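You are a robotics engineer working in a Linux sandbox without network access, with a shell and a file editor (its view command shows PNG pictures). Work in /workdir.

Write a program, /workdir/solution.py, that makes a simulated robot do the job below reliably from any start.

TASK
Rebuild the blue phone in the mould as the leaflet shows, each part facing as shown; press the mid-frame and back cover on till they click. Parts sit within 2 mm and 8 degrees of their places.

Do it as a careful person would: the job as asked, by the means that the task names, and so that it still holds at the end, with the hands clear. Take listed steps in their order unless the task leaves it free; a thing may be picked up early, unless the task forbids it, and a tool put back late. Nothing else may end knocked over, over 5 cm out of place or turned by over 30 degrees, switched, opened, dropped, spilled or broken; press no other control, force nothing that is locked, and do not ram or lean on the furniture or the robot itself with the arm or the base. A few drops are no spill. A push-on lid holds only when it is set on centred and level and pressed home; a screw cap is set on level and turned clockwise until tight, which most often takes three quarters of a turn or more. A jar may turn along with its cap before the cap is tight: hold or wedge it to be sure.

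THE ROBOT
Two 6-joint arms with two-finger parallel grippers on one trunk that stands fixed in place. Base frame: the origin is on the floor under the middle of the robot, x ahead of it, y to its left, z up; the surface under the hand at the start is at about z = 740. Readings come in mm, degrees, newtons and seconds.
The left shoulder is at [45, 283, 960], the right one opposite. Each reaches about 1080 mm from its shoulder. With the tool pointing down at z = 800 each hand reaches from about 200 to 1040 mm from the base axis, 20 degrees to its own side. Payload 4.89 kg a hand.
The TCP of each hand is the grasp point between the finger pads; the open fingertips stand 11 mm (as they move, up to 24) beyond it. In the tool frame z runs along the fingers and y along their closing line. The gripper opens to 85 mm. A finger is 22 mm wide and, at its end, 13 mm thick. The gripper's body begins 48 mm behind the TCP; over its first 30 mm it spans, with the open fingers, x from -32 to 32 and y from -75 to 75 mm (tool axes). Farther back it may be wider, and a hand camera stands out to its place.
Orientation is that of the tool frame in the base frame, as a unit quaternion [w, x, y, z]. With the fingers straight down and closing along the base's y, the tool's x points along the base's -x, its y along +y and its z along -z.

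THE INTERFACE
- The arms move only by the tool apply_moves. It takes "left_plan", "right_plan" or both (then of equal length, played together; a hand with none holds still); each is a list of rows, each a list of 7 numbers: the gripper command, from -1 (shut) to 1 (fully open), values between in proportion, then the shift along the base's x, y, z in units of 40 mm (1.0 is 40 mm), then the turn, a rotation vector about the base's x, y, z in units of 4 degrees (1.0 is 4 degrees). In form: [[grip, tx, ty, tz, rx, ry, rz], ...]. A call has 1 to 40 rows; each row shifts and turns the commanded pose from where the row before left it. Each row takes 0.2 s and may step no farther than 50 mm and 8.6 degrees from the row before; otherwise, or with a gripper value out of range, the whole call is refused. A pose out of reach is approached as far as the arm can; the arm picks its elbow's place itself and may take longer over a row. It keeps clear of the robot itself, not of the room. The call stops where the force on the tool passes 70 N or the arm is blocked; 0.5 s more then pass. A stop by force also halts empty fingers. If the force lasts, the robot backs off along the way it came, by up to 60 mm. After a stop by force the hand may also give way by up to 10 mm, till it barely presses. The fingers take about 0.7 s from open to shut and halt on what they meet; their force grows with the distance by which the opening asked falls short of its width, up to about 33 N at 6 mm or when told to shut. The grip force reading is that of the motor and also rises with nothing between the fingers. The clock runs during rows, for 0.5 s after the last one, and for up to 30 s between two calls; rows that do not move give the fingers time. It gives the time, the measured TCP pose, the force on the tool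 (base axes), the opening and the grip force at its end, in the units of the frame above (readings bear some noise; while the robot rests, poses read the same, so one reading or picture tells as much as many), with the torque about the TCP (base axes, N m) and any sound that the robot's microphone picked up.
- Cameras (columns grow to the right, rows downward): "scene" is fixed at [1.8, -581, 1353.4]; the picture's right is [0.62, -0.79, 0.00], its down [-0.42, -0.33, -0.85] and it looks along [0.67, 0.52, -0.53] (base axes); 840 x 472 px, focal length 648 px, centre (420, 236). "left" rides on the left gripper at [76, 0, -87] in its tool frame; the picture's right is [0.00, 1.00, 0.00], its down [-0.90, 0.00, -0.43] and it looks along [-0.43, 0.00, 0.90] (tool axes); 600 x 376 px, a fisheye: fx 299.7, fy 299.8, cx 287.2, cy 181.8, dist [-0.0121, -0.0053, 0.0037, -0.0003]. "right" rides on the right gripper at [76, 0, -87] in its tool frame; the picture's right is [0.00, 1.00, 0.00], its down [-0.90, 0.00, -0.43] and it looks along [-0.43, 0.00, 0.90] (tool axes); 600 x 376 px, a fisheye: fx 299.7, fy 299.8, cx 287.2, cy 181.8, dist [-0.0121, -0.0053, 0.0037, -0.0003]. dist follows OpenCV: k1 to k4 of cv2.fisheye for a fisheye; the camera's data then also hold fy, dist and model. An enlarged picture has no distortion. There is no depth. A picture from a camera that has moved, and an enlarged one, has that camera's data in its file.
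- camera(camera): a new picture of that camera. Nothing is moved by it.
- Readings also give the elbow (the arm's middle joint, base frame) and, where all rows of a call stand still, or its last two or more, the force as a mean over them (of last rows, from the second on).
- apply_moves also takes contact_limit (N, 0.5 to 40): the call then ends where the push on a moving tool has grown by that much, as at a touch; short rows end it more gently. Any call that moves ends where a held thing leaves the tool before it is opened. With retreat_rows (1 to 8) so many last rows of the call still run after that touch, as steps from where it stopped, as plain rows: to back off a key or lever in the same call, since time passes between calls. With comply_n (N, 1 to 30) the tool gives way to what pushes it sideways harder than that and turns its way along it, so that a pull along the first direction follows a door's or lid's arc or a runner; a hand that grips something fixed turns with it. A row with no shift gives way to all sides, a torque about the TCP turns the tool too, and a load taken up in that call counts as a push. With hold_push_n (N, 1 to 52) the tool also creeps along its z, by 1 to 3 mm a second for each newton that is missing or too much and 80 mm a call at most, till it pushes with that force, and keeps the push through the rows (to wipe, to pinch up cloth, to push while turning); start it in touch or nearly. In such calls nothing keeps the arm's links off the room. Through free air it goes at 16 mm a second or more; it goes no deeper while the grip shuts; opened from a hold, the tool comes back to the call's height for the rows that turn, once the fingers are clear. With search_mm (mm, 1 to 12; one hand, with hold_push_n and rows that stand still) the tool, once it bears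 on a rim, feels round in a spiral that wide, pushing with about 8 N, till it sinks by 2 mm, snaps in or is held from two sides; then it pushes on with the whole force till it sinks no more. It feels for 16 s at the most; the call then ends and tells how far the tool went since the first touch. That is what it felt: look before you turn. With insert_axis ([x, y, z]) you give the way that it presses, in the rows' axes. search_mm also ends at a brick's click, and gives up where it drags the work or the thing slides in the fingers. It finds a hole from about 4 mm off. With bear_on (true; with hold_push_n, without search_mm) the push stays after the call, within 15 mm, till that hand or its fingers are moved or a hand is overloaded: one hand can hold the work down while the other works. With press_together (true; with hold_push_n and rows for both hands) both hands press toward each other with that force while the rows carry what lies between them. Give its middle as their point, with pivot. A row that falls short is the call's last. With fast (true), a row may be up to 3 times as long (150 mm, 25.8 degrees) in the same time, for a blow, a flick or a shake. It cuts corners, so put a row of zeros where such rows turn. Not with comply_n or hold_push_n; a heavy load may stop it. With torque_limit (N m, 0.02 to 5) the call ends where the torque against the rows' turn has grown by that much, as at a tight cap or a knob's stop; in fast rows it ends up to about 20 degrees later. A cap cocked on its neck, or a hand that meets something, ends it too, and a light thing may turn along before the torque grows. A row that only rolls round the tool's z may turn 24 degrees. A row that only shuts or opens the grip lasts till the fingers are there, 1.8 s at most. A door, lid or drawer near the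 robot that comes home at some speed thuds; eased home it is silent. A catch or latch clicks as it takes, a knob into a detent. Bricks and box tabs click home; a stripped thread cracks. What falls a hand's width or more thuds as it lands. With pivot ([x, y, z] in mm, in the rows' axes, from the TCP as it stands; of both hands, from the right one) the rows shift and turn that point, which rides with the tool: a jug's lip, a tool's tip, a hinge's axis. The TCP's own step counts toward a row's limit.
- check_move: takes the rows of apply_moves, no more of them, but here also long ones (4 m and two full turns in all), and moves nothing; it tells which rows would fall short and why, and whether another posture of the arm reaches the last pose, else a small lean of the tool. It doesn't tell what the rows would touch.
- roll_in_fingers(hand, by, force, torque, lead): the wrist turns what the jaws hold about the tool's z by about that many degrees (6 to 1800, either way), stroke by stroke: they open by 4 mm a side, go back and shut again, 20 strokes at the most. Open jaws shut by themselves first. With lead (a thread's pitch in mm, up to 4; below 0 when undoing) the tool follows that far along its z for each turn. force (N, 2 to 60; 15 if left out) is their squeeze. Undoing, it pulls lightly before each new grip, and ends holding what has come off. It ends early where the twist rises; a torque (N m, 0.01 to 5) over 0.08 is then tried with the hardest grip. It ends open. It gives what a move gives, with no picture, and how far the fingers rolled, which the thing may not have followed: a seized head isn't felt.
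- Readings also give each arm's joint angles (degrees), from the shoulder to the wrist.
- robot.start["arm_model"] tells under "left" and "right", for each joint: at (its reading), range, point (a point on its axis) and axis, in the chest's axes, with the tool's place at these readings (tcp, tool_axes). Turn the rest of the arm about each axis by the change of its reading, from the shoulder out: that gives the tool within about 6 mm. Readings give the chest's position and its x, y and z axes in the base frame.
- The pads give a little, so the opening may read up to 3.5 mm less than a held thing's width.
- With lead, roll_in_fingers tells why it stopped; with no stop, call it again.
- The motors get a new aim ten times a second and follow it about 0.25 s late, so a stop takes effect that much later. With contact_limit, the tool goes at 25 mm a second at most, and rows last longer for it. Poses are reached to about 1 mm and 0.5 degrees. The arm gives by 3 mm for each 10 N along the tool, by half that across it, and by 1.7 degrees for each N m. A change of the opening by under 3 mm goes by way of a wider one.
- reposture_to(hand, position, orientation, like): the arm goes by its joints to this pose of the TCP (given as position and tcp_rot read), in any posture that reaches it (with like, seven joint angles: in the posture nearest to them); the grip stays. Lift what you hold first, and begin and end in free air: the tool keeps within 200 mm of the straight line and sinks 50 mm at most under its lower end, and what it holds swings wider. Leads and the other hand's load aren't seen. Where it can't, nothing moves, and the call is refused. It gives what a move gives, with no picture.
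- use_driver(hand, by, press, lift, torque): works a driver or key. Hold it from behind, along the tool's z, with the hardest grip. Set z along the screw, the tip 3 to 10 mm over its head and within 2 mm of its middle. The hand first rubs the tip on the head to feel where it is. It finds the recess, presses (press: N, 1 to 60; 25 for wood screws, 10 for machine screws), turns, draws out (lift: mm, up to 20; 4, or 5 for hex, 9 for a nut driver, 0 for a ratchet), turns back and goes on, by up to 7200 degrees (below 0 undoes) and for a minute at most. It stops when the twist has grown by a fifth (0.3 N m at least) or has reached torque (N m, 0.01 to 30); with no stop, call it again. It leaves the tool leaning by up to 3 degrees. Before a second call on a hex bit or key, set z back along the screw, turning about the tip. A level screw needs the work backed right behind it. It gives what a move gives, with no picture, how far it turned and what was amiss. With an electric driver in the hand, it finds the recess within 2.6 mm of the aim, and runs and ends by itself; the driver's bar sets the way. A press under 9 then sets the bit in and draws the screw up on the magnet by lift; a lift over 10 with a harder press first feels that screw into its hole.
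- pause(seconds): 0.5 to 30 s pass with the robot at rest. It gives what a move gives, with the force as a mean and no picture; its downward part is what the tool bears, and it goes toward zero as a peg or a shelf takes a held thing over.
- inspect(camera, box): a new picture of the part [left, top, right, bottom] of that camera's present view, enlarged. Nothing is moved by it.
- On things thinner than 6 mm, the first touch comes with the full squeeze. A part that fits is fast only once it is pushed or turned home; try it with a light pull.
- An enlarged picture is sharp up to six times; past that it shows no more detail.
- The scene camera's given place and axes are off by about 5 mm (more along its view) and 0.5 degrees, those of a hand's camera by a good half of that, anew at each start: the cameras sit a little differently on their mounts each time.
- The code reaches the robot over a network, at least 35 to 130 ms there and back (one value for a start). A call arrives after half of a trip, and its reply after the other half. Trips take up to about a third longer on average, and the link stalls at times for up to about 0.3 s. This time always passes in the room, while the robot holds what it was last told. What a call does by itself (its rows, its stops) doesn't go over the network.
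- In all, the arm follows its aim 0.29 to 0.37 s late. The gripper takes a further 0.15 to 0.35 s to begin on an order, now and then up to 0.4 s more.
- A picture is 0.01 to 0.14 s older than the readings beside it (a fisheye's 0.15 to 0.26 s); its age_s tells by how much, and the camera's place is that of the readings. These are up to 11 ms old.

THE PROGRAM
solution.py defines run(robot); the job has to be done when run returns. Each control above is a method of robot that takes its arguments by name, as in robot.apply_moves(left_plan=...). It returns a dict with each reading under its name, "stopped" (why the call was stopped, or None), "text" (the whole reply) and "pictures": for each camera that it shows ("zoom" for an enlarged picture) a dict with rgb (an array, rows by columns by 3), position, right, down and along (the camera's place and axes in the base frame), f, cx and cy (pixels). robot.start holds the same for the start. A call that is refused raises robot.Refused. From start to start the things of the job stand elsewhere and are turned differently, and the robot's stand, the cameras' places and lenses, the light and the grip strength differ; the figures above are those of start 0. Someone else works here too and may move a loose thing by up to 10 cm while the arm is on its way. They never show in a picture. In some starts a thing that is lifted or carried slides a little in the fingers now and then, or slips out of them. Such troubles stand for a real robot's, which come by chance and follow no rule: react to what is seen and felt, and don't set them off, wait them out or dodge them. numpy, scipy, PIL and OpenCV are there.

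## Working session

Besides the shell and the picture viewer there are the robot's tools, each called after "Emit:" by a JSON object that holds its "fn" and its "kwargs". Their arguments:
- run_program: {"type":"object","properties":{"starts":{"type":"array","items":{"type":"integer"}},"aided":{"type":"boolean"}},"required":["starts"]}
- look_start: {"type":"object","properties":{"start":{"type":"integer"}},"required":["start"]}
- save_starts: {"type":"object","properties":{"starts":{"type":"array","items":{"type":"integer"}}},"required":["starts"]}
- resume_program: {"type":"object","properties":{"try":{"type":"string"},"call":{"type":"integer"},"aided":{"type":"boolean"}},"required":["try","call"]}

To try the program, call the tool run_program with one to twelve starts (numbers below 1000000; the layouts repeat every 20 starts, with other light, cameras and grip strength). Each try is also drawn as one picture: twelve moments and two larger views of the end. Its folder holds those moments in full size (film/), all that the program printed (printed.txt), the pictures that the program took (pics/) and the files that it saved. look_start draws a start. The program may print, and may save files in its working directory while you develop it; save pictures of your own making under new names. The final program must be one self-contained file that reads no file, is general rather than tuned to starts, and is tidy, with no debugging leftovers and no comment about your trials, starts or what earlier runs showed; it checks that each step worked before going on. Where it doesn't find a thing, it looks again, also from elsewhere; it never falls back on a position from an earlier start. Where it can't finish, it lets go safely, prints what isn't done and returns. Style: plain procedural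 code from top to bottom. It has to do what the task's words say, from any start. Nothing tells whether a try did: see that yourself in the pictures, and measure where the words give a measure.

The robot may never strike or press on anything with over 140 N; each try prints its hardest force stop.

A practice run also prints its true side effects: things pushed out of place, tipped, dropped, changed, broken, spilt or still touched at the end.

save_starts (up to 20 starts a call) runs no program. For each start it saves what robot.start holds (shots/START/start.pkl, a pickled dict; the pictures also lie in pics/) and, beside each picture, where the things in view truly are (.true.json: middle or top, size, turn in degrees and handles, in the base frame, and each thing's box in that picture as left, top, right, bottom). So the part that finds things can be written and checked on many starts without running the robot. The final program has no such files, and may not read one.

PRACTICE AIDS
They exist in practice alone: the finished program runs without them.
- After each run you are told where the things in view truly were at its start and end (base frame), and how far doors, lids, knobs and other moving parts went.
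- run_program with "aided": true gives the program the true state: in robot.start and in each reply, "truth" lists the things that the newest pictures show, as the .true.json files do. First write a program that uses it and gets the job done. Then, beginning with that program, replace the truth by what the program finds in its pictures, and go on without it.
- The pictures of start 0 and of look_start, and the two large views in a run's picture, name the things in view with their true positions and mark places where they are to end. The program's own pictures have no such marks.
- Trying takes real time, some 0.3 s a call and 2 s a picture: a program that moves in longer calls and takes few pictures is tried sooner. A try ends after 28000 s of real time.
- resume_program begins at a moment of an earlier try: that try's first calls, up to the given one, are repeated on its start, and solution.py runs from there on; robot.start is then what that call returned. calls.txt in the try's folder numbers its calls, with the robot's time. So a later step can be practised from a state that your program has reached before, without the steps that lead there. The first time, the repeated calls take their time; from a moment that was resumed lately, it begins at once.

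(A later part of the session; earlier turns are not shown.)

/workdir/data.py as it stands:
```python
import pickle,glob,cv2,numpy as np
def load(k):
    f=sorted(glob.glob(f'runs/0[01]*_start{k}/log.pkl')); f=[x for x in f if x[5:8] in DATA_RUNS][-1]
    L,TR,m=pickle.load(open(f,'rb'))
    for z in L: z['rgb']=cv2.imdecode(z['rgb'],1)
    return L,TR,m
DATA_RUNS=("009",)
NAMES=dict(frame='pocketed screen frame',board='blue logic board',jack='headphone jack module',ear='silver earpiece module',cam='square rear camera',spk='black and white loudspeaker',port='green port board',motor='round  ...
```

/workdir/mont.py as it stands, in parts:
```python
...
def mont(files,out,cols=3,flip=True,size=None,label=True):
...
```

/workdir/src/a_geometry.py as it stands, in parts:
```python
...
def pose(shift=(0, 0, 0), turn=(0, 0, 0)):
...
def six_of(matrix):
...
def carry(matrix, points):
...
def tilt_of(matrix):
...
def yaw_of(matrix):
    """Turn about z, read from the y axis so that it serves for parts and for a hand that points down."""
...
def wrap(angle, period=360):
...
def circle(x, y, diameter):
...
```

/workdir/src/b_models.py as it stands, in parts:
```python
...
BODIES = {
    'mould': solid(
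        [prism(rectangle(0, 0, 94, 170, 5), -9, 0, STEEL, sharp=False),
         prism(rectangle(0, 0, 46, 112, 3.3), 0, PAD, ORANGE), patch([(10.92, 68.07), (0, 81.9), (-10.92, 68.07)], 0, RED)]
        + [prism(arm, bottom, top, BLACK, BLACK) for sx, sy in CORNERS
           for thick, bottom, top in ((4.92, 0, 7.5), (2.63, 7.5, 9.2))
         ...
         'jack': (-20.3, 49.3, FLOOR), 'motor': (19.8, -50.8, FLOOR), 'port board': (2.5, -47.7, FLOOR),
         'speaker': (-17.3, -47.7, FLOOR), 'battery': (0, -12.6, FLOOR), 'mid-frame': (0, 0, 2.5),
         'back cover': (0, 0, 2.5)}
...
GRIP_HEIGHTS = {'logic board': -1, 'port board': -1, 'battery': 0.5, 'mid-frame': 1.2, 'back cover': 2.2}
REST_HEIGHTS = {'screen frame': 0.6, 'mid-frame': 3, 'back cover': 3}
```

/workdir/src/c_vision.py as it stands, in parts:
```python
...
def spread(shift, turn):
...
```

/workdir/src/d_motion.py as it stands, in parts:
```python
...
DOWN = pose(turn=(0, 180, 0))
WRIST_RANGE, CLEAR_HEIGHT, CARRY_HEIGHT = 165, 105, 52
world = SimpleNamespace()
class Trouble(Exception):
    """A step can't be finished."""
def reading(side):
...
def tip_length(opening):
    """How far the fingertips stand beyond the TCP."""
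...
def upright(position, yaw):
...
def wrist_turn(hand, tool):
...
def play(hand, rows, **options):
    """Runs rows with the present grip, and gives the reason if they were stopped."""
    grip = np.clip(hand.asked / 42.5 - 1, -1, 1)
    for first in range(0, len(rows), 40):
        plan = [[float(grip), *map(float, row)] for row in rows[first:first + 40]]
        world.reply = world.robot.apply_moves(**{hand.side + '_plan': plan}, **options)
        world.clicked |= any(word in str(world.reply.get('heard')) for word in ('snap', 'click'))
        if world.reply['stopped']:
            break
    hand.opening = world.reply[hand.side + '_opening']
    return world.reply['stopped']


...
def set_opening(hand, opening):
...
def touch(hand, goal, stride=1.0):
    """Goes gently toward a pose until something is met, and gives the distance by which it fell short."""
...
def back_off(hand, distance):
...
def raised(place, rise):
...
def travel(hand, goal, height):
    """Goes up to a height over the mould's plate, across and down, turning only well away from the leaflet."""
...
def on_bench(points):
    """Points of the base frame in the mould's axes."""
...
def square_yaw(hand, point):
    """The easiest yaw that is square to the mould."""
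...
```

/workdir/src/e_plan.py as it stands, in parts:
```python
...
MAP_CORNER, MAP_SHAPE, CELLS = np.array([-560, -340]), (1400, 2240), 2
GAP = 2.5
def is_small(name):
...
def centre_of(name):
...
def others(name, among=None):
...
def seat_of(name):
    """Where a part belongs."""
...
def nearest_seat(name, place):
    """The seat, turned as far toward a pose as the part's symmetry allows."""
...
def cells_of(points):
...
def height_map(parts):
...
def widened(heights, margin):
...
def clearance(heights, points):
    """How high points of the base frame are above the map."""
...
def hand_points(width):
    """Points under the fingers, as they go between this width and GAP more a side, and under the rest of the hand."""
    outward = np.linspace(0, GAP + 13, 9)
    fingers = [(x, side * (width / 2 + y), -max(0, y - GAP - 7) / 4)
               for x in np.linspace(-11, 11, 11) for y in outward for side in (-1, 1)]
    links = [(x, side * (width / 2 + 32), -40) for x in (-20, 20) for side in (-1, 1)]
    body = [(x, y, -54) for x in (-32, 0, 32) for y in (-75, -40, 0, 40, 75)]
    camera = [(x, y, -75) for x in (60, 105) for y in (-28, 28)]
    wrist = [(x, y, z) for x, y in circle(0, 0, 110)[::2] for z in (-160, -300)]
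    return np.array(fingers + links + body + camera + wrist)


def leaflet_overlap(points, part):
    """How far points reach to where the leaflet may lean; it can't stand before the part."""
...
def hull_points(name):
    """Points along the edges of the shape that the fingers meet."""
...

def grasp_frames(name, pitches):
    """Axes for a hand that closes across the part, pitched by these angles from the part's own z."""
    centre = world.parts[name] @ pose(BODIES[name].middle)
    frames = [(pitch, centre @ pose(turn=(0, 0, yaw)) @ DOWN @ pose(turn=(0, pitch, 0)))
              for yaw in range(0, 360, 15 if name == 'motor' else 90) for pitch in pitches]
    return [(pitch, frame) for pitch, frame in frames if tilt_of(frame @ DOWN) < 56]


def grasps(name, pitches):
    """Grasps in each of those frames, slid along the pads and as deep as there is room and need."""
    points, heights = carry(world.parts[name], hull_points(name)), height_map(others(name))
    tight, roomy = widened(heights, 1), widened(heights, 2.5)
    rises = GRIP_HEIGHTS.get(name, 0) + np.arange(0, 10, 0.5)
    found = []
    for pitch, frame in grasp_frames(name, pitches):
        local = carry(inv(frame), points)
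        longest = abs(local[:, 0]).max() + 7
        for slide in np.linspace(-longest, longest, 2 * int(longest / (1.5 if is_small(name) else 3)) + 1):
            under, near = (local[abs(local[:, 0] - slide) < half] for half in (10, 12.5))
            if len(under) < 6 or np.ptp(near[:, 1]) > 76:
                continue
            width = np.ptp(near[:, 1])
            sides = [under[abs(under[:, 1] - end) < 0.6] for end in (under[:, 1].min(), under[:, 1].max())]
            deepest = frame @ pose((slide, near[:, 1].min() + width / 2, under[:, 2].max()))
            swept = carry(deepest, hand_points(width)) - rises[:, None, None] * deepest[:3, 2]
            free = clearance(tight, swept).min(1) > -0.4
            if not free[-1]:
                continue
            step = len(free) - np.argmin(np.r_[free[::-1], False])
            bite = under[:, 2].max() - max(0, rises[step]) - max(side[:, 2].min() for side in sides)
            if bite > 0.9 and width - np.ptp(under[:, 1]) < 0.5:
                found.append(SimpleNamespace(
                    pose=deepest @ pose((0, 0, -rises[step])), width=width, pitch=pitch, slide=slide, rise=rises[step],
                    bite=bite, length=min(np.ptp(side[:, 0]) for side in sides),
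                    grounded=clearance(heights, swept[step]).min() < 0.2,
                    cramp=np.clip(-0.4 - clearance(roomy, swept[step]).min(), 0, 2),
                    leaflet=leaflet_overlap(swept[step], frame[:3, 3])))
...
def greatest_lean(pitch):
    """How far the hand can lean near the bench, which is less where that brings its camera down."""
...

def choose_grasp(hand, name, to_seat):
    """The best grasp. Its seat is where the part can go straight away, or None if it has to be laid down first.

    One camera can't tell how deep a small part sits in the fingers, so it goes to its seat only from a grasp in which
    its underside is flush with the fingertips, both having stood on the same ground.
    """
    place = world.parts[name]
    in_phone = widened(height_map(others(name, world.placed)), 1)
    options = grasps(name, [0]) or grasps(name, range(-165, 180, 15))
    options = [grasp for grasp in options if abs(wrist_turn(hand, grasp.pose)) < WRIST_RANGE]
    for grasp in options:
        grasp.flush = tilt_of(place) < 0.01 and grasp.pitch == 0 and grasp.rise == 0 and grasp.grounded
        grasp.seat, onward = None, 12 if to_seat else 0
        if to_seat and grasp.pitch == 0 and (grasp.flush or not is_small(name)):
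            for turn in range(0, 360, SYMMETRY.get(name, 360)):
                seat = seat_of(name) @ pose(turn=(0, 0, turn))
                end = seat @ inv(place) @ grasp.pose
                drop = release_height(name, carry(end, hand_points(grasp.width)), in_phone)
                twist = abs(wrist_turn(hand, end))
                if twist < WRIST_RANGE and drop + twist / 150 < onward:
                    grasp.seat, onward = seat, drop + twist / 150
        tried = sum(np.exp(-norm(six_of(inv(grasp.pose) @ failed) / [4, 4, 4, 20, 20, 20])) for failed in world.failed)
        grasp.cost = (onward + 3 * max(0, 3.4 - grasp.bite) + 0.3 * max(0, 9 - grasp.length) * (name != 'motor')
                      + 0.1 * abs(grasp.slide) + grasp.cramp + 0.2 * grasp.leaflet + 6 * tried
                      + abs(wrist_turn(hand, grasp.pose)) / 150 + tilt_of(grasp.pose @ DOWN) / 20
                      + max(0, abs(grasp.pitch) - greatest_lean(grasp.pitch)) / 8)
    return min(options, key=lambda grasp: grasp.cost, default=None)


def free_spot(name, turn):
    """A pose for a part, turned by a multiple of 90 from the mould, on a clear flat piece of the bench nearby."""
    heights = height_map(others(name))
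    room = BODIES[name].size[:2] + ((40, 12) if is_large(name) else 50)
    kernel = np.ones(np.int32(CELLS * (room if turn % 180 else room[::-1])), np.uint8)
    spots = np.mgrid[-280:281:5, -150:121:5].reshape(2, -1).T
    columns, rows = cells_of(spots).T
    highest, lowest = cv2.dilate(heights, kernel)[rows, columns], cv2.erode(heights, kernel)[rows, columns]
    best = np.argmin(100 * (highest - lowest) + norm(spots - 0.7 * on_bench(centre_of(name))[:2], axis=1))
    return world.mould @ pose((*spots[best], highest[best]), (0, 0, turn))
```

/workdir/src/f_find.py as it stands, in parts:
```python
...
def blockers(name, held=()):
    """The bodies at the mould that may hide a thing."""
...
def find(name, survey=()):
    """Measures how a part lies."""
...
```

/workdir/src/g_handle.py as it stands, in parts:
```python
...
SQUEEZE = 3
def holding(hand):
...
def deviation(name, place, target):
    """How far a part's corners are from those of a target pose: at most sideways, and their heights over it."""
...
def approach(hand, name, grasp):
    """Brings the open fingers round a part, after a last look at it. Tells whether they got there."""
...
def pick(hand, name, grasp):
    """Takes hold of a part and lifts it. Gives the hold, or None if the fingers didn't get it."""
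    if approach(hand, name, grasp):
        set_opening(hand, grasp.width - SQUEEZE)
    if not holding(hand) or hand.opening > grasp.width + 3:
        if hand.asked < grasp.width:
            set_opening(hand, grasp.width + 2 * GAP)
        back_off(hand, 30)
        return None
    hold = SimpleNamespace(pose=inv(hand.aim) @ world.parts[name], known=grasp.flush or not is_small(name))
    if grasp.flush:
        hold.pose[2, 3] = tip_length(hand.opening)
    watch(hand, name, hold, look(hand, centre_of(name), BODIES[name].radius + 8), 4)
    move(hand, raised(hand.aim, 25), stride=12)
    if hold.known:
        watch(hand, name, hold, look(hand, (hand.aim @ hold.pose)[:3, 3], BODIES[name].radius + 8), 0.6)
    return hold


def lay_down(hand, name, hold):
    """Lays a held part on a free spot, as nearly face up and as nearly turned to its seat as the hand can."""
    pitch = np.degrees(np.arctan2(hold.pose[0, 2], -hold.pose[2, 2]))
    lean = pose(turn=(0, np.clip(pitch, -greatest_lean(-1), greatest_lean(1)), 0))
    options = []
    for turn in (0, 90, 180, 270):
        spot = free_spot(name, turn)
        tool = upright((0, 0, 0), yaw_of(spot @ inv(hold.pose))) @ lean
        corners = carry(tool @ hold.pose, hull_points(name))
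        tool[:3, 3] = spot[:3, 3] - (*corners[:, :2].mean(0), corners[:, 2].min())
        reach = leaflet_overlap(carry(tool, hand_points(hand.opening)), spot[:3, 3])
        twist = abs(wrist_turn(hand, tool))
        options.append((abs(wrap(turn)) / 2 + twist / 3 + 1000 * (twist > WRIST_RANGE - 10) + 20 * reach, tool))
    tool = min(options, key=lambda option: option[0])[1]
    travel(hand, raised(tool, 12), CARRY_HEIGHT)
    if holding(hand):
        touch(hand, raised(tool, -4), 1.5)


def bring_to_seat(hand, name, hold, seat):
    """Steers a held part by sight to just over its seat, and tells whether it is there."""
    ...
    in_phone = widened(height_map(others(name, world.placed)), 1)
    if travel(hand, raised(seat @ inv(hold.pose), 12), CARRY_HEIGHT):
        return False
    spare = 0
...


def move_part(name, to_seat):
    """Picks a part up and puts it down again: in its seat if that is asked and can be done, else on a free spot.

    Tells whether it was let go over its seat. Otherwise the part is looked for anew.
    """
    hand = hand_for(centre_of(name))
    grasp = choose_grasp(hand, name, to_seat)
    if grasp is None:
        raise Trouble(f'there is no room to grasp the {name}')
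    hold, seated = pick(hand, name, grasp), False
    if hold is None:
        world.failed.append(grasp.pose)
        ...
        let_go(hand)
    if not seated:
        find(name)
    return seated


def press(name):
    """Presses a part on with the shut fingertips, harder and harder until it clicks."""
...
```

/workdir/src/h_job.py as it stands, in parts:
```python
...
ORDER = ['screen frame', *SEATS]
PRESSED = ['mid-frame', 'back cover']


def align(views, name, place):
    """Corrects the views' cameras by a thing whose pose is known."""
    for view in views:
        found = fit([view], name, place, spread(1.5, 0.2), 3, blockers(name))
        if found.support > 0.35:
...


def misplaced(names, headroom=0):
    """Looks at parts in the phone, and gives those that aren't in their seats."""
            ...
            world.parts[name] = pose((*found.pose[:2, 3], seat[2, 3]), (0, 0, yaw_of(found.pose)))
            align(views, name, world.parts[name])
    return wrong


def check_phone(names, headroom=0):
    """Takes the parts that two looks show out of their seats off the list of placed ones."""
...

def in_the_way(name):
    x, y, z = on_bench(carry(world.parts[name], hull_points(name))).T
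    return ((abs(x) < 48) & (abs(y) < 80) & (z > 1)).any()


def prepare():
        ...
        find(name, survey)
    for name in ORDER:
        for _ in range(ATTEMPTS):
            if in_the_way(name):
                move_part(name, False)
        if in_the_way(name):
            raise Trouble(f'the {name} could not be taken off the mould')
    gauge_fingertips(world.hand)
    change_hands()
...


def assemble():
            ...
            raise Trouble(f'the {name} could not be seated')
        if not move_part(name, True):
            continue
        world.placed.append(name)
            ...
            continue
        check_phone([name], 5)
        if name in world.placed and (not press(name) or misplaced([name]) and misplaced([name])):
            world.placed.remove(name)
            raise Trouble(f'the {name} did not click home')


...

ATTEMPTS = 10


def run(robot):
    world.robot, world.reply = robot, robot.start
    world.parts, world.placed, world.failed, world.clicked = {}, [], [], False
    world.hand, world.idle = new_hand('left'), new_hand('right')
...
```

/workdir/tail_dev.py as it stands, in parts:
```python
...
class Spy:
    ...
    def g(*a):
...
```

```bash
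cd /workdir && git init -q 2>/dev/null; git add src tail_dev.py >/dev/null 2>&1; git -c user.name=a -c user.email=a@b commit -qm first 2>/dev/null; python - <<'E'
import re
def sub(f,a,b,n=1):
    s=open('src/'+f).read(); assert s.count(a)>=1,(f,a); open('src/'+f,'w').write(s.replace(a,b) if n==0 else s.replace(a,b,n))
sub('b_models.py',"'mid-frame': (0, 0, 2.5)","'mid-frame': (0, 0, 3.1)")
sub('b_models.py',"'mid-frame': 3, 'back cover': 3}","'mid-frame': 2.4, 'back cover': 3}")
sub('d_motion.py',"WRIST_RANGE, CLEAR_HEIGHT, CARRY_HEIGHT = 165, 105, 52","WRIST_RANGE, CLEAR_HEIGHT = 165, 105")
sub('d_motion.py',"""        world.clicked |= any(word in str(world.reply.get('heard')) for word in ('snap', 'click'))
""","""        world.sounds += str(world.reply.get('heard') or '')
""")
sub('e_plan.py','''def grasp_frames(name, pitches):
    """Axes for a hand that closes across the part, pitched by these angles from the part's own z."""
    centre = world.parts[name] @ pose(BODIES[name].middle)
    frames = [(pitch, centre @ pose(turn=(0, 0, yaw)) @ DOWN @ pose(turn=(0, pitch, 0)))
              for yaw in range(0, 360, 15 if name == 'motor' else 90) for pitch in pitches]
    return [(pitch, frame) for pitch, frame in frames if tilt_of(frame @ DOWN) < 56]


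def grasps(name, pitches):
    """Grasps in each of those frames, slid along the pads and as deep as there is room and need."""
    points, heights = carry(world.parts[name], hull_points(name)), height_map(others(name))
''','''def grasp_frames(name, plain):
    """Axes for a hand that closes across the part: plain ones, or those that are skewed or pitched against it."""
    centre, frames = world.parts[name] @ pose(BODIES[name].middle), []
    for yaw in range(0, 360, 15):
        skew = 0 if name == 'motor' else wrap(yaw, 90)
        for pitch in range(-165, 181, 15) if skew == 0 else [0] * is_small(name):
            frame = centre @ pose(turn=(0, 0, yaw)) @ DOWN @ pose(turn=(0, pitch, 0))
            if plain == (skew == pitch == 0) and tilt_of(frame @ DOWN) < 56:
                frames.append((pitch, frame))
    return frames


def grasps(name, plain):
    """Grasps in each of those frames, slid along the pads and as deep as there is room and need."""
    around = {other: place for other, place in others(name).items()
              if (name, other) != ('back cover', 'mid-frame') or other not in world.placed}
    points, heights = carry(world.parts[name], hull_points(name)), height_map(around)
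''')
sub('e_plan.py',"for pitch, frame in grasp_frames(name, pitches):","for pitch, frame in grasp_frames(name, plain):")
sub('e_plan.py','''def choose_grasp(hand, name, to_seat):
    """The best grasp. Its seat is where the part can go straight away, or None if it has to be laid down first.
''','''def best_grasp(hand, name, to_seat, plain):
    """The best grasp. Its seat is where the part can go straight away, or None if it has to be laid down first.
''')
sub('e_plan.py','''    options = grasps(name, [0]) or grasps(name, range(-165, 180, 15))
    options = [grasp for grasp in options if abs(wrist_turn(hand, grasp.pose)) < WRIST_RANGE]
    for grasp in options:
        grasp.flush = tilt_of(place) < 0.01 and grasp.pitch == 0 and grasp.rise == 0 and grasp.grounded
        grasp.seat, onward = None, 12 if to_seat else 0
        if to_seat and grasp.pitch == 0 and (grasp.flush or not is_small(name)):
''','''    options = [grasp for grasp in grasps(name, plain) if abs(wrist_turn(hand, grasp.pose)) < WRIST_RANGE]
    for grasp in options:
        grasp.flush = plain and tilt_of(place) < 0.01 and grasp.rise == 0 and grasp.grounded
        grasp.seat, onward = None, 12
        if to_seat and plain and abs(grasp.slide) < 40 and (grasp.flush or not is_small(name)):
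''')
sub('e_plan.py','''                      + max(0, abs(grasp.pitch) - greatest_lean(grasp.pitch)) / 8)
    return min(options, key=lambda grasp: grasp.cost, default=None)
''','''                      + abs(grasp.pitch) / 30 + max(0, abs(grasp.pitch) - greatest_lean(grasp.pitch)) / 8)
    return min(options, key=lambda grasp: grasp.cost, default=None)


def choose_grasp(hand, name, to_seat):
    options = [best_grasp(hand, name, to_seat, True)]
    if options[0] is None or options[0].cost > 16:
        options.append(best_grasp(hand, name, to_seat, False))
    if not any(options):
        raise Trouble(f'there is no room to grasp the {name}')
    return min(filter(None, options), key=lambda grasp: grasp.cost)
''')
s=open('src/e_plan.py').read(); i=s.index('def free_spot')
s=s[:i]+'''def free_spot(name, turn):
    """A pose for a part, turned by a multiple of 90 from the mould, on a clear flat piece of the bench nearby."""
    heights = height_map({})
    heights[height_map({**others(name), 'mould': raised(world.mould, 1)}) > heights] = 100
    spots = np.mgrid[-290:291:5, -150:121:5].reshape(2, -1).T
    cells = tuple(cells_of(spots).T[::-1])
    cost = norm(spots - 0.7 * on_bench(centre_of(name))[:2], axis=1)
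    for margin, weight in (24, 30 if is_small(name) else 1), (15, 10), (4, 100):
        room = np.int32(CELLS * (BODIES[name].size[:2] + 2 * margin))
        kernel = np.ones(room if turn % 180 else room[::-1], np.uint8)
        ground = cv2.dilate(heights, kernel)[cells]
        cost += weight * (ground - cv2.erode(heights, kernel)[cells])
    cost += 100 * np.maximum(0, ground)
    return world.mould @ pose((*spots[cost.argmin()], ground[cost.argmin()]), (0, 0, turn))


'''
open('src/e_plan.py','w').write(s)

sub('g_handle.py','''    if approach(hand, name, grasp):
        set_opening(hand, grasp.width - SQUEEZE)
''','''    if approach(hand, name, grasp):
        for asked in grasp.width - SQUEEZE - np.array([0, 3.2, 6.4]):
            if not holding(hand):
                set_opening(hand, max(0, asked))
''')
sub('g_handle.py','''def lay_down(hand, name, hold):''','''def take_to(hand, name, hold, goal):
    """Carries a held part to a pose of the hand, low but clear of all that lies on the bench."""
    hanging = [tool[2, 3] - carry(tool @ hold.pose, hull_points(name))[:, 2].min() for tool in (hand.aim, goal)]
    return travel(hand, goal, 28 + max(tip_length(hand.opening), *hanging))


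def lay_down(hand, name, hold):''')
sub('g_handle.py',"    travel(hand, raised(tool, 12), CARRY_HEIGHT)\n","    take_to(hand, name, hold, raised(tool, 12))\n")
sub('g_handle.py',"    if travel(hand, raised(seat @ inv(hold.pose), 12), CARRY_HEIGHT):","    if take_to(hand, name, hold, raised(seat @ inv(hold.pose), 12)):")
sub('g_handle.py','''    if grasp is None:
        raise Trouble(f'there is no room to grasp the {name}')
''','')
sub('g_handle.py','''    Tells whether it was let go over its seat. Otherwise the part is looked for anew.
''','''    Tells whether it was let go over its seat or has fallen there. Otherwise the part has been looked for anew.
''')
sub('g_handle.py','''    if not seated:
        find(name)
    return seated
''','''    if not seated:
        find(name)
        place = world.parts[name]
        seated = to_seat and hold is not None and deviation(name, place, nearest_seat(name, place))[0] < 3
    return seated
''')
s=open('src/g_handle.py').read(); i=s.index('def press')
s=s[:i]+'''def clicked():
    return 'snap' in world.sounds or 'click' in world.sounds


def press(name):
    """Presses a part on until it clicks, in its middle, since a push near an end would lever the clips open."""
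    hand, top = world.hand, carry(world.parts[name], (0, 0, BODIES[name].size[2]))
    tool = raised(upright(top, square_yaw(hand, top)), tip_length(0))
    hand.asked = 0
    travel(hand, raised(tool, 10), CLEAR_HEIGHT)
    touch(hand, raised(tool, -4))
    for force in (10, 14, 20, 28):
        if not clicked():
            play(hand, [[0] * 6] * 6, hold_push_n=force)
    back_off(hand, 25)
    hand.aim = reading(hand.side)
    return clicked()


'''
open('src/g_handle.py','w').write(s)

sub('h_job.py',"PRESSED = ['mid-frame', 'back cover']\n","PRESSED = ['mid-frame', 'back cover']\nATTEMPTS = 10\n")
sub('h_job.py',"ATTEMPTS = 10\n\n\ndef run","def run")
sub('h_job.py',"spread(1.5, 0.2), 3, blockers(name))","spread(2, 0.2), 4.5, blockers(name))")
sub('h_job.py','''            align(views, name, world.parts[name])
''','''            align(views, name, world.parts[name])
        else:
            world.parts[name] = seat
''')
sub('h_job.py','''def in_the_way(name):
    x, y, z = on_bench(carry(world.parts[name], hull_points(name))).T
    return ((abs(x) < 48) & (abs(y) < 80) & (z > 1)).any()
''','''def footprint(name):
    return cv2.convexHull(np.float32(carry(world.parts[name], hull_points(name))[:, :2]))


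def in_the_way(name):
    """Whether a loose part lies on the mould or on another part."""
    x, y, z = on_bench(carry(world.parts[name], hull_points(name))).T
    below = [other for other in others(name) if centre_of(other)[2] < centre_of(name)[2]]
    return (((abs(x) < 48) & (abs(y) < 80) & (z > 1)).any()
            or any(cv2.intersectConvexConvex(footprint(name), footprint(other))[0] > 20 for other in below))


def put_aside(name):
    for _ in range(ATTEMPTS):
        if not in_the_way(name):
            return
        move_part(name, False)
    raise Trouble(f'the {name} could not be put aside')
''')
sub('h_job.py','''    for name in ORDER:
        for _ in range(ATTEMPTS):
            if in_the_way(name):
                move_part(name, False)
        if in_the_way(name):
            raise Trouble(f'the {name} could not be taken off the mould')
''','''    for name in sorted(ORDER, key=lambda name: -centre_of(name)[2]):
        put_aside(name)
''')
sub('h_job.py','''        if not move_part(name, True):
''','''        world.sounds = ''
        if not move_part(name, True):
''')
sub('h_job.py','''        check_phone([name], 5)
        if name in world.placed and (not press(name) or misplaced([name]) and misplaced([name])):
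            world.placed.remove(name)
            raise Trouble(f'the {name} did not click home')
''','''        check_phone([name], 4)
        if name in world.placed and not press(name):
            world.placed.remove(name)
            put_aside(name)
            if name == 'mid-frame':
                check_phone(world.placed[:])
    if 'pop' in world.sounds:
        del world.placed[-len(PRESSED):]
        raise Trouble('a clip has popped open')
''')
sub('h_job.py',"world.parts, world.placed, world.failed, world.clicked = {}, [], [], False","world.parts, world.placed, world.failed, world.sounds = {}, [], [], ''")
E
cat > t6.py <<'E'
from dev import *
for st in (1,2,3,8,13,19):
    world.mould,world.parts=pickle.load(open(f'v/parts{st}.pkl','rb')); world.placed=[]; world.failed=[]
    for n in ORDER:
        if in_the_way(n):
            t0=time.time(); print(st,'WAY',n,[on_bench(free_spot(n,t)[:3,3]).round().tolist() for t in (0,90)],f'{time.time()-t0:.1f}s')
    for n in ORDER:
        h=SimpleNamespace(sign=1 if centre_of(n)[1]>0 else -1); t0=time.time(); g=choose_grasp(h,n,True)
        if g.cost>7.7: print(st,n,f'tilt {tilt_of(world.parts[n]):.0f}','WAY' if in_the_way(n) else '',g and (' '.join(f'{k} {float(v):.1f}' for k,v in vars(g).items() if k not in('pose','seat')),'direct' if g.seat is not None else 'INDIRECT',f'skew {wrap(yaw_of(inv(world.parts[n])@g.pose),90):.0f} wrist {wrist_turn(h,g.pose):.0f} lean {tilt_of(g.pose@DOWN):.0f}'),f'{time.time()-t0:.1f}s')
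        world.parts[n]=seat_of(n); world.placed.append(n)
E
python t6.py
```

```text
1 WAY motor [[-110.0, 5.0, -6.0], [-110.0, 5.0, -6.0]] 0.3s
1 WAY battery [[5.0, -135.0, -9.0], [5.0, -135.0, -9.0]] 0.5sTraceback (most recent call last):
  File "/workdir/t6.py", line 8, in <module>
    h=SimpleNamespace(sign=1 if centre_of(n)[1]>0 else -1); t0=time.time(); g=choose_grasp(h,n,True)
                                                                              ~~~~~~~~~~~~^^^^^^^^^^
  File "/workdir/src/e_plan.py", line 188, in choose_grasp
    options = [best_grasp(hand, name, to_seat, True)]
               ~~~~~~~~~~^^^^^^^^^^^^^^^^^^^^^^^^^^^
  File "/workdir/src/e_plan.py", line 167, in best_grasp
    options = [grasp for grasp in grasps(name, plain) if abs(wrist_turn(hand, grasp.pose)) < WRIST_RANGE]
                                  ~~~~~~^^^^^^^^^^^^^
  File "/workdir/src/e_plan.py", line 123, in grasps
    for pitch, frame in grasp_frames(name, plain):
                        ~~~~~~~~~~~~^^^^^^^^^^^^^
  File "/workdir/src/e_plan.py", line 108, in grasp_frames
    for pitch in range(-165, 181, 15) if skew == 0 else [0] * is_small(name):
                                                        ~~~~^~~~~~~~~~~~~~~~
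TypeError: can't multiply sequence by non-int of type 'numpy.bool'
```

```bash
cd /workdir && python - <<'E'
s=open('src/e_plan.py').read()
a=s.index("    centre, frames = world.parts[name] @ pose(BODIES[name].middle), []"); b=s.index("def grasps(")
s=s[:a]+'''    yaws = range(0, 360, 15 if name == 'motor' else 90)
    turns = [(yaw, pitch) for yaw in yaws for pitch in range(-165, 181, 15) if plain == (pitch == 0)]
    if is_small(name) and not plain:
        turns += [(yaw, 0) for yaw in range(0, 360, 15) if yaw not in yaws]
    centre = world.parts[name] @ pose(BODIES[name].middle)
    frames = [(pitch, centre @ pose(turn=(0, 0, yaw)) @ DOWN @ pose(turn=(0, pitch, 0))) for yaw, pitch in turns]
    return [(pitch, frame) for pitch, frame in frames if tilt_of(frame @ DOWN) < 56]


'''+s[b:]
open('src/e_plan.py','w').write(s)
E
python t6.py
```

```text
1 WAY motor [[-110.0, 5.0, -6.0], [-110.0, 5.0, -6.0]] 0.3s
1 WAY battery [[5.0, -135.0, -9.0], [5.0, -135.0, -9.0]] 0.5s
1 earpiece tilt 0  ('width 14.7 pitch -15.0 slide -5.0 rise 2.5 bite 3.4 length 7.8 grounded 1.0 cramp 0.0 leaflet 0.0 flush 0.0 cost 14.4', 'INDIRECT', 'skew 0 wrist -45 lean 15') 0.5s
1 jack tilt 15  ('width 9.0 pitch -15.0 slide -4.6 rise 4.5 bite 2.7 length 11.2 grounded 1.0 cramp 0.3 leaflet 0.0 flush 0.0 cost 15.9', 'INDIRECT', 'skew -0 wrist -57 lean 3') 0.5s
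2 WAY logic board [[30.0, -125.0, -9.0], [135.0, 30.0, -6.0]] 0.4s
2 back cover tilt 8  ('width 58.4 pitch 0.0 slide 0.0 rise 2.2 bite 6.2 length 19.0 grounded 0.0 cramp 0.0 leaflet 15.4 flush 0.0 cost 9.1', 'direct', 'skew 0 wrist -87 lean 8') 0.1s
3 WAY back cover [[260.0, -85.0, -6.0], [-145.0, -65.0, -6.0]] 0.9s
3 camera tilt 0  ('width 11.8 pitch 0.0 slide -1.6 rise 0.0 bite 4.0 length 10.2 grounded 1.0 cramp 0.0 leaflet 26.0 flush 1.0 cost 8.2', 'direct', 'skew 0 wrist -60 lean 0') 0.1s
3 mid-frame tilt 0  ('width 56.0 pitch 0.0 slide 63.0 rise 1.2 bite 4.7 length 5.0 grounded 0.0 cramp 0.0 leaflet 0.0 flush 0.0 cost 20.0', 'INDIRECT', 'skew 0 wrist 70 lean 0') 0.4s
8 WAY screen frame [[265.0, 90.0, -6.0], [135.0, -135.0, -9.0]] 0.9s
8 port board tilt 25  ('width 16.2 pitch 0.0 slide 0.0 rise -0.5 bite 3.7 length 19.0 grounded 1.0 cramp 0.0 leaflet 0.0 flush 0.0 cost 13.4', 'INDIRECT', 'skew 0 wrist 22 lean 25') 0.1s
13 WAY camera [[15.0, -115.0, -9.0], [15.0, -115.0, -9.0]] 0.3sTraceback (most recent call last):
  File "/workdir/t6.py", line 8, in <module>
    h=SimpleNamespace(sign=1 if centre_of(n)[1]>0 else -1); t0=time.time(); g=choose_grasp(h,n,True)
                                                                              ~~~~~~~~~~~~^^^^^^^^^^
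  File "/workdir/src/e_plan.py", line 191, in choose_grasp
    raise Trouble(f'there is no room to grasp the {name}')
dev.Trouble: there is no room to grasp the camera
```

```bash
cd /workdir && cat > t7.py <<'E'
from dev import *
def draw(name,g=None,r=45,k=8):
    H=height_map(world.parts); c=on_bench(centre_of(name)); cc=cells_of(c)
    w=H[cc[1]-2*r:cc[1]+2*r,cc[0]-2*r:cc[0]+2*r]
    im=cv2.applyColorMap(np.uint8(np.clip((w+9)*11,0,255)),cv2.COLORMAP_TURBO); im=cv2.resize(im,None,fx=k/2,fy=k/2,interpolation=cv2.INTER_NEAREST)
    if g is not None:
        for p in on_bench(carry(g.pose,hand_points(g.width)[:198])): cv2.circle(im,tuple(np.int32((p[:2]-c[:2]+r)*k)),2,(255,255,255),-1)
    return np.ascontiguousarray(im[::-1])
if __name__=='__main__':
    ims=[]
    for st,n in ((13,'camera'),(1,'earpiece'),(13,'earpiece'),(1,'jack'),(3,'mid-frame'),(19,'jack')):
        world.mould,world.parts=pickle.load(open(f'v/parts{st}.pkl','rb')); world.placed=[]; world.failed=[]
        h=SimpleNamespace(sign=1 if centre_of(n)[1]>0 else -1)
        try: g=choose_grasp(h,n,True)
        except Trouble: g=None
        print(st,n,six_of(inv(world.mould)@world.parts[n]),g and ' '.join(f'{k} {float(v):.1f}' for k,v in vars(g).items() if k not in('pose','seat')))
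        ims.append(cv2.resize(draw(n,g,r=45 if is_small(n) else 100),(480,480)))
    mont(ims,'v/a.png',3,flip=False)
E
python t7.py
```

```text
13 camera [ 30.27 -26.15   0.     0.     0.   -43.19] None
1 earpiece [ 67.28  50.92  -9.     0.     0.   -72.33] width 14.7 pitch -15.0 slide -5.0 rise 2.5 bite 3.4 length 7.8 grounded 1.0 cramp 0.0 leaflet 0.0 flush 0.0 cost 14.4
13 earpiece [-65.84 -45.48  -9.     0.     0.   -42.09] width 15.3 pitch 0.0 slide -1.6 rise 0.0 bite 4.0 length 1.1 grounded 1.0 cramp 1.6 leaflet 0.0 flush 0.0 cost 16.5
1 jack [-73.04 -65.33  -9.05  13.62  11.31 104.53] width 9.0 pitch -15.0 slide -4.6 rise 4.5 bite 2.7 length 11.2 grounded 1.0 cramp 0.3 leaflet 0.0 flush 0.0 cost 15.9
3 mid-frame [  2.34 119.21  -9.     0.     0.    90.21] width 56.0 pitch 0.0 slide 63.0 rise 1.2 bite 4.7 length 5.0 grounded 0.0 cramp 0.0 leaflet 0.0 flush 0.0 cost 20.0
19 jack [-103.    -32.91    0.31   57.58    0.37   -0.04] width 9.0 pitch 45.0 slide -1.6 rise 6.0 bite 5.6 length 11.0 grounded 0.0 cramp 0.0 leaflet 0.0 flush 0.0 cost 14.5
```

View /workdir/v/a.png

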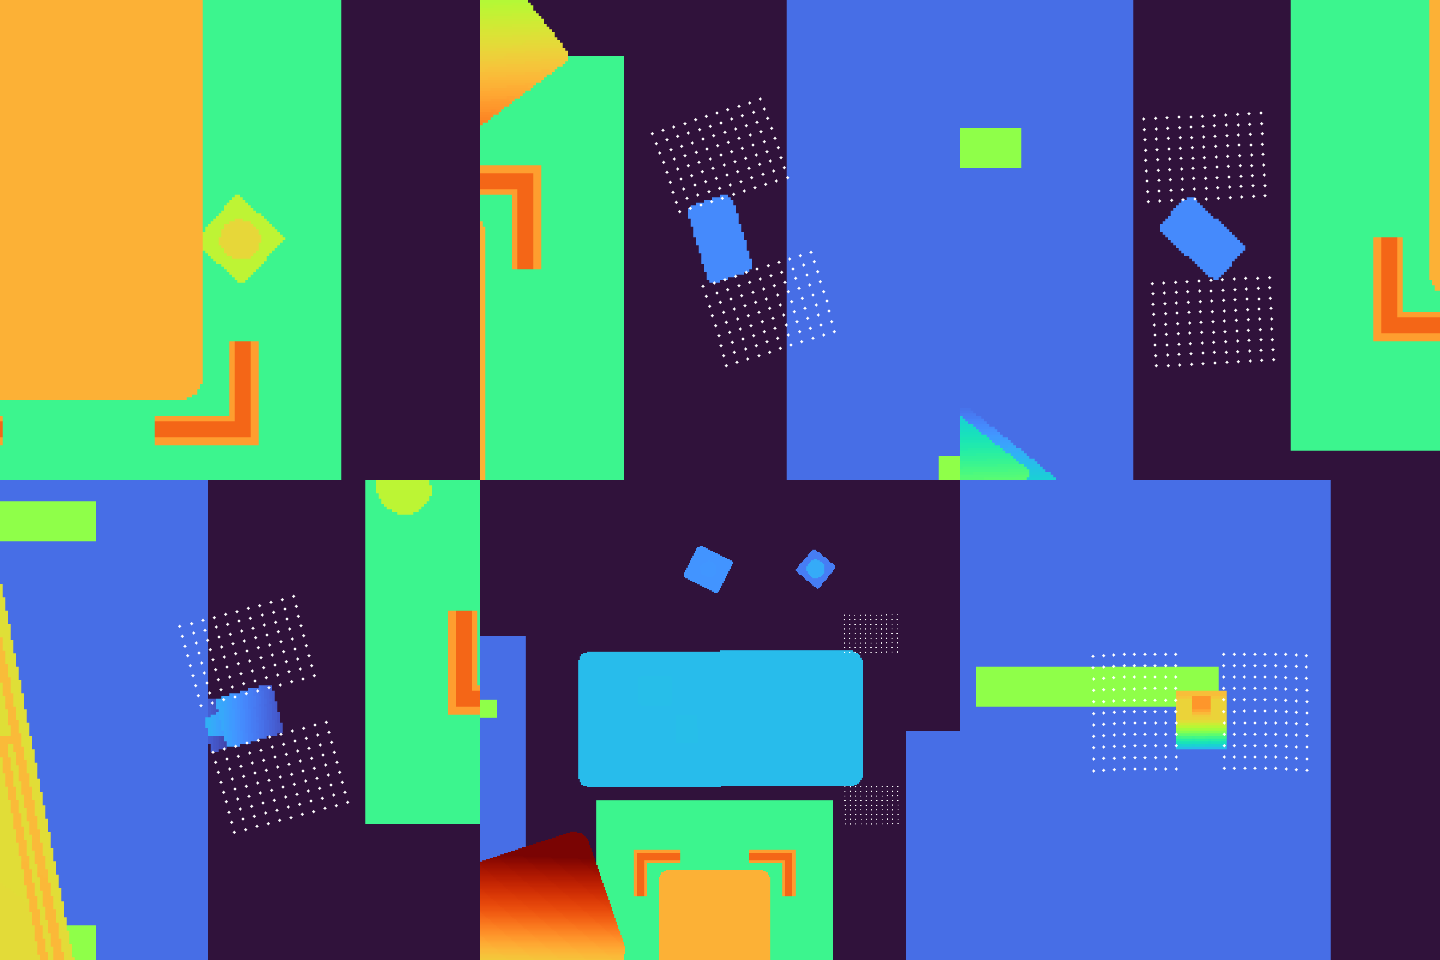

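```bash
cd /workdir && python - <<'E'
def sub(f,a,b,n=1):
    s=open('src/'+f).read(); assert s.count(a)>=1,(f,a); open('src/'+f,'w').write(s.replace(a,b) if n==0 else s.replace(a,b,n))
sub('e_plan.py','''    links = [(x, side''','''    flanks = [(x, side * (width / 2 + y), z)
              for x in (-11, 11) for y in outward[::2] for z in (-3, -6, -10, -15) for side in (-1, 1)]
    links = [(x, side''')
sub('e_plan.py',"np.array(fingers + links","np.array(fingers + flanks + links")
sub('e_plan.py','''        tried = sum(np.exp(-norm(six_of(inv(grasp.pose) @ failed) / [4, 4, 4, 20, 20, 20])) for failed in world.failed)
''','')
sub('e_plan.py',"+ 6 * tried\n","+ 6 * tried(grasp.pose)\n")
sub('e_plan.py','''def best_grasp(''','''def tried(tips):
    """About how many grasps or pushes have already failed near this pose."""
    return sum(np.exp(-norm(six_of(inv(tips) @ failed) / [4, 4, 4, 20, 20, 20])) for failed in world.failed)


def best_grasp(''')
sub('e_plan.py','''    if not any(options):
        raise Trouble(f'there is no room to grasp the {name}')
    return min(filter(None, options), key=lambda grasp: grasp.cost)
''','''    return min(filter(None, options), key=lambda grasp: grasp.cost, default=None)


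def leading(flags):
    return np.argmin(np.r_[flags, False])


def choose_push(hand, name):
    """Where the shut fingertips, upright or on their edge, best start to push a part toward free room, and how far."""
    points, centre = carry(world.parts[name], hull_points(name)), centre_of(name)
    heights, all_heights = height_map(others(name)), height_map(world.parts)
    tight, own = widened(heights, 1), np.where(all_heights > heights, all_heights, -100)
    outward = (points - centre) * [1, 1, 0] / (norm((points - centre)[:, :2], axis=1)[:, None] + 1e-9)
    core, rings = points - 1.5 * outward + (0, 0, 1), np.vstack([points + far * outward for far in (5, 10, 15)])
    steps, fingers, options = np.arange(-14, 24), hand_points(-2 * GAP), []
    for yaw in range(0, 360, 15):
        frame = upright((*centre[:2], points[:, 2].min()), yaw)
        way, local = frame[:3, 0], carry(inv(frame), points)
        room = leading(clearance(heights, core + np.arange(1, 19)[:, None, None] * way).min(1) > 0)
        if room < 5 or abs(wrist_turn(hand, frame)) > WRIST_RANGE:
            continue
        for slide in np.linspace(local[:, 1].min() - 9, local[:, 1].max() + 9, 13):
            for pitch, edge in (0, -11), (45, 11):
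                rear = local[abs(local[:, 1] - slide) < 12, 0].min()
                tips = frame @ pose((rear, slide, 0), (0, pitch, 0)) @ pose((edge, 0, 0))
                swept = carry(tips, fingers) + steps[:, None, None] * way
                around, part = -clearance(tight, swept).min(1), -clearance(own, swept).min(1)
                for rise in np.arange(0.8, part.max() - 1.2, 0.7):
                    start = max(0, np.argmax(part > rise) - 3)
                    distance = min(room, leading(around[start:] < rise) - 4)
                    if distance >= 5:
                        end = carry(pose(distance * way), rings)
                        push = SimpleNamespace(pose=raised(pose(steps[start] * way) @ tips, rise), width=-2 * GAP,
                                               bite=part.max() - rise, grounded=False, flush=False,
                                               shift=(distance + 3) * way)
                        push.cost = (40 * np.mean(clearance(heights, end) < 0) - distance / 3 - 2 * min(push.bite, 3)
                                     + clearance(heights, core + distance * way).mean() / 3 + pitch / 30
                                     + 3 * abs(slide) / BODIES[name].radius + 6 * tried(push.pose)
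                                     + 0.3 * leaflet_overlap(swept[-1], centre))
                        options.append(push)
                        break
    return min(options, key=lambda push: push.cost, default=None)
''')
sub('e_plan.py',"step = len(free) - np.argmin(np.r_[free[::-1], False])","step = len(free) - leading(free[::-1])")
s=open('src/e_plan.py').read()
l='''def leading(flags):
    return np.argmin(np.r_[flags, False])


'''
s=s.replace(l,''); s=s.replace('def grasp_frames(',l.replace('):\n','):\n    """How many flags are set before the first that isn\'t."""\n',1)+'def grasp_frames('); open('src/e_plan.py','w').write(s)

sub('g_handle.py','''def move_part(name, to_seat):''','''def nudge(hand, name, push):
    world.failed.append(push.pose)
    if approach(hand, name, push):
        touch(hand, pose(push.shift) @ hand.aim, 2)
        world.parts[name] = pose(0.6 * push.shift) @ world.parts[name]
    back_off(hand, 30)


def move_part(name, to_seat):''')
sub('g_handle.py','''    hold, seated = pick(hand, name, grasp), False
''','''    push = choose_push(hand, name) if grasp is None or grasp.cost > 22 else None
    if push:
        nudge(hand, name, push)
        find(name)
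        return False
    if grasp is None:
        raise Trouble(f'there is no room to grasp the {name}')
    hold, seated = pick(hand, name, grasp), False
''')
E
cat > t7.py <<'E'
from dev import *
def draw(name,g=None,r=45,k=8):
    H=height_map(world.parts); c=on_bench(centre_of(name)); cc=cells_of(c)
    w=H[cc[1]-2*r:cc[1]+2*r,cc[0]-2*r:cc[0]+2*r]
    im=cv2.applyColorMap(np.uint8(np.clip((w+9)*11,0,255)),cv2.COLORMAP_TURBO); im=cv2.resize(im,None,fx=k/2,fy=k/2,interpolation=cv2.INTER_NEAREST)
    if g is not None:
        for p in on_bench(carry(g.pose,hand_points(g.width)[:198])): cv2.circle(im,tuple(np.int32((p[:2]-c[:2]+r)*k)),2,(255,255,255),-1)
        if hasattr(g,'shift'): cv2.arrowedLine(im,(r*k,r*k),tuple(np.int32((on_bench(centre_of(name)+g.shift)[:2]-c[:2]+r)*k)),(0,0,0),3)
    return np.ascontiguousarray(im[::-1])
if __name__=='__main__':
    ims=[]
    for st,n in ((13,'camera'),(1,'earpiece'),(13,'earpiece'),(1,'jack'),(3,'mid-frame'),(19,'jack')):
        world.mould,world.parts=pickle.load(open(f'v/parts{st}.pkl','rb')); world.placed=[]; world.failed=[]
        h=SimpleNamespace(sign=1 if centre_of(n)[1]>0 else -1)
        t0=time.time(); g=choose_push(h,n)
        print(st,n,g and (g.bite,g.shift,g.cost,tilt_of(g.pose@DOWN)),time.time()-t0)
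        ims.append(cv2.resize(draw(n,g,r=45 if is_small(n) else 100),(400,400)))
    mont(ims,'v/a.png',3,flip=False)
E
python t7.py; sed -i 's/if g.cost>7.7/if g is None or g.cost>7.7/' t6.py; python t6.py
```

```text
13 camera (np.float64(1.2243493317597771), array([ 14.85, -14.85,  -0.  ]), np.float64(0.4697387287241197), np.float64(44.999999999999986)) 0.46946001052856445
1 earpiece (np.float64(3.23000020980835), array([-21.,   0.,  -0.]), np.float64(-5.235578909956386), np.float64(0.0)) 0.6255037784576416
13 earpiece (np.float64(1.8300002098083494), array([-21.,   0.,  -0.]), np.float64(-1.3872731468894255), np.float64(0.0)) 0.6275115013122559
1 jack None 0.07422375679016113
3 mid-frame (np.float64(2.2800001144409183), array([ 10.5 , -18.19,  -0.  ]), np.float64(-6.8968135897880565), np.float64(0.0)) 0.7536966800689697
19 jack (np.float64(5.1687615954545665), array([-21.,   0.,  -0.]), np.float64(-9.186751180319195), np.float64(0.0)) 0.4688887596130371
1 WAY motor [[-110.0, 5.0, -6.0], [-110.0, 5.0, -6.0]] 0.3s
1 WAY battery [[5.0, -135.0, -9.0], [5.0, -135.0, -9.0]] 0.5s
1 earpiece tilt 0  ('width 14.7 pitch -15.0 slide -5.0 rise 2.5 bite 3.4 length 7.8 grounded 1.0 cramp 0.0 leaflet 0.0 flush 0.0 cost 14.4', 'INDIRECT', 'skew 0 wrist -45 lean 15') 0.6s
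1 jack tilt 15  ('width 9.0 pitch -15.0 slide -4.6 rise 4.5 bite 2.7 length 11.2 grounded 1.0 cramp 0.3 leaflet 0.0 flush 0.0 cost 15.9', 'INDIRECT', 'skew -0 wrist -57 lean 3') 0.6s
2 WAY logic board [[30.0, -125.0, -9.0], [135.0, 30.0, -6.0]] 0.5s
2 back cover tilt 8  ('width 58.4 pitch 0.0 slide 0.0 rise 2.2 bite 6.2 length 19.0 grounded 0.0 cramp 0.0 leaflet 15.4 flush 0.0 cost 9.1', 'direct', 'skew 0 wrist -87 lean 8') 0.2s
3 WAY back cover [[260.0, -85.0, -6.0], [-145.0, -65.0, -6.0]] 0.9s
3 camera tilt 0  ('width 11.8 pitch 0.0 slide -1.6 rise 0.0 bite 4.0 length 10.2 grounded 1.0 cramp 0.0 leaflet 26.0 flush 1.0 cost 8.2', 'direct', 'skew 0 wrist -60 lean 0') 0.1s
3 mid-frame tilt 0  ('width 56.0 pitch 0.0 slide 63.0 rise 1.2 bite 4.7 length 5.0 grounded 0.0 cramp 0.0 leaflet 0.0 flush 0.0 cost 20.0', 'INDIRECT', 'skew 0 wrist 70 lean 0') 0.4s
8 WAY screen frame [[265.0, 90.0, -6.0], [135.0, -135.0, -9.0]] 0.9s
8 port board tilt 25  ('width 16.2 pitch 0.0 slide 0.0 rise -0.5 bite 3.7 length 19.0 grounded 1.0 cramp 0.0 leaflet 0.0 flush 0.0 cost 13.4', 'INDIRECT', 'skew 0 wrist 22 lean 25') 0.1s
13 WAY camera [[15.0, -115.0, -9.0], [15.0, -115.0, -9.0]] 0.3s
13 camera tilt 0 WAY None 0.6s
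13 earpiece tilt 0  ('width 15.3 pitch 0.0 slide -1.6 rise 0.0 bite 4.0 length 1.1 grounded 1.0 cramp 1.6 leaflet 0.0 flush 0.0 cost 16.5', 'INDIRECT', 'skew -45 wrist -54 lean 0') 0.6s
13 jack tilt 0  ('width 12.9 pitch 0.0 slide -9.9 rise 0.0 bite 4.2 length 3.7 grounded 0.0 cramp 0.0 leaflet 0.0 flush 0.0 cost 14.6', 'INDIRECT', 'skew 0 wrist -2 lean 0') 0.1s
13 motor tilt 88  ('width 9.5 pitch 60.0 slide -3.1 rise 4.0 bite 3.8 length 5.3 grounded 1.0 cramp 0.0 leaflet 0.0 flush 0.0 cost 17.0', 'INDIRECT', 'skew 0 wrist 92 lean 28') 0.8s
19 WAY earpiece [[35.0, -115.0, -9.0], [30.0, -120.0, -9.0]] 0.3s
19 screen frame tilt 0  ('width 56.0 pitch 0.0 slide -63.0 rise 0.0 bite 4.0 length 5.0 grounded 1.0 cramp 0.0 leaflet 0.0 flush 1.0 cost 19.9', 'INDIRECT', 'skew -0 wrist 55 lean 0') 0.5s
19 earpiece tilt 0 WAY ('width 14.7 pitch 0.0 slide 11.3 rise 0.0 bite 4.0 length 2.0 grounded 1.0 cramp 2.0 leaflet 0.0 flush 1.0 cost 11.5', 'direct', 'skew 0 wrist -27 lean 0') 0.1s
19 jack tilt 58  ('width 9.0 pitch 45.0 slide -1.6 rise 6.0 bite 5.6 length 11.0 grounded 0.0 cramp 0.0 leaflet 0.0 flush 0.0 cost 14.5', 'INDIRECT', 'skew 0 wrist 24 lean 13') 0.3s
19 back cover tilt 0  ('width 58.4 pitch 0.0 slide 21.3 rise 2.2 bite 6.2 length 19.0 grounded 0.0 cramp 0.0 leaflet 0.0 flush 0.0 cost 7.7', 'direct', 'skew 0 wrist -65 lean 0') 0.1s
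```

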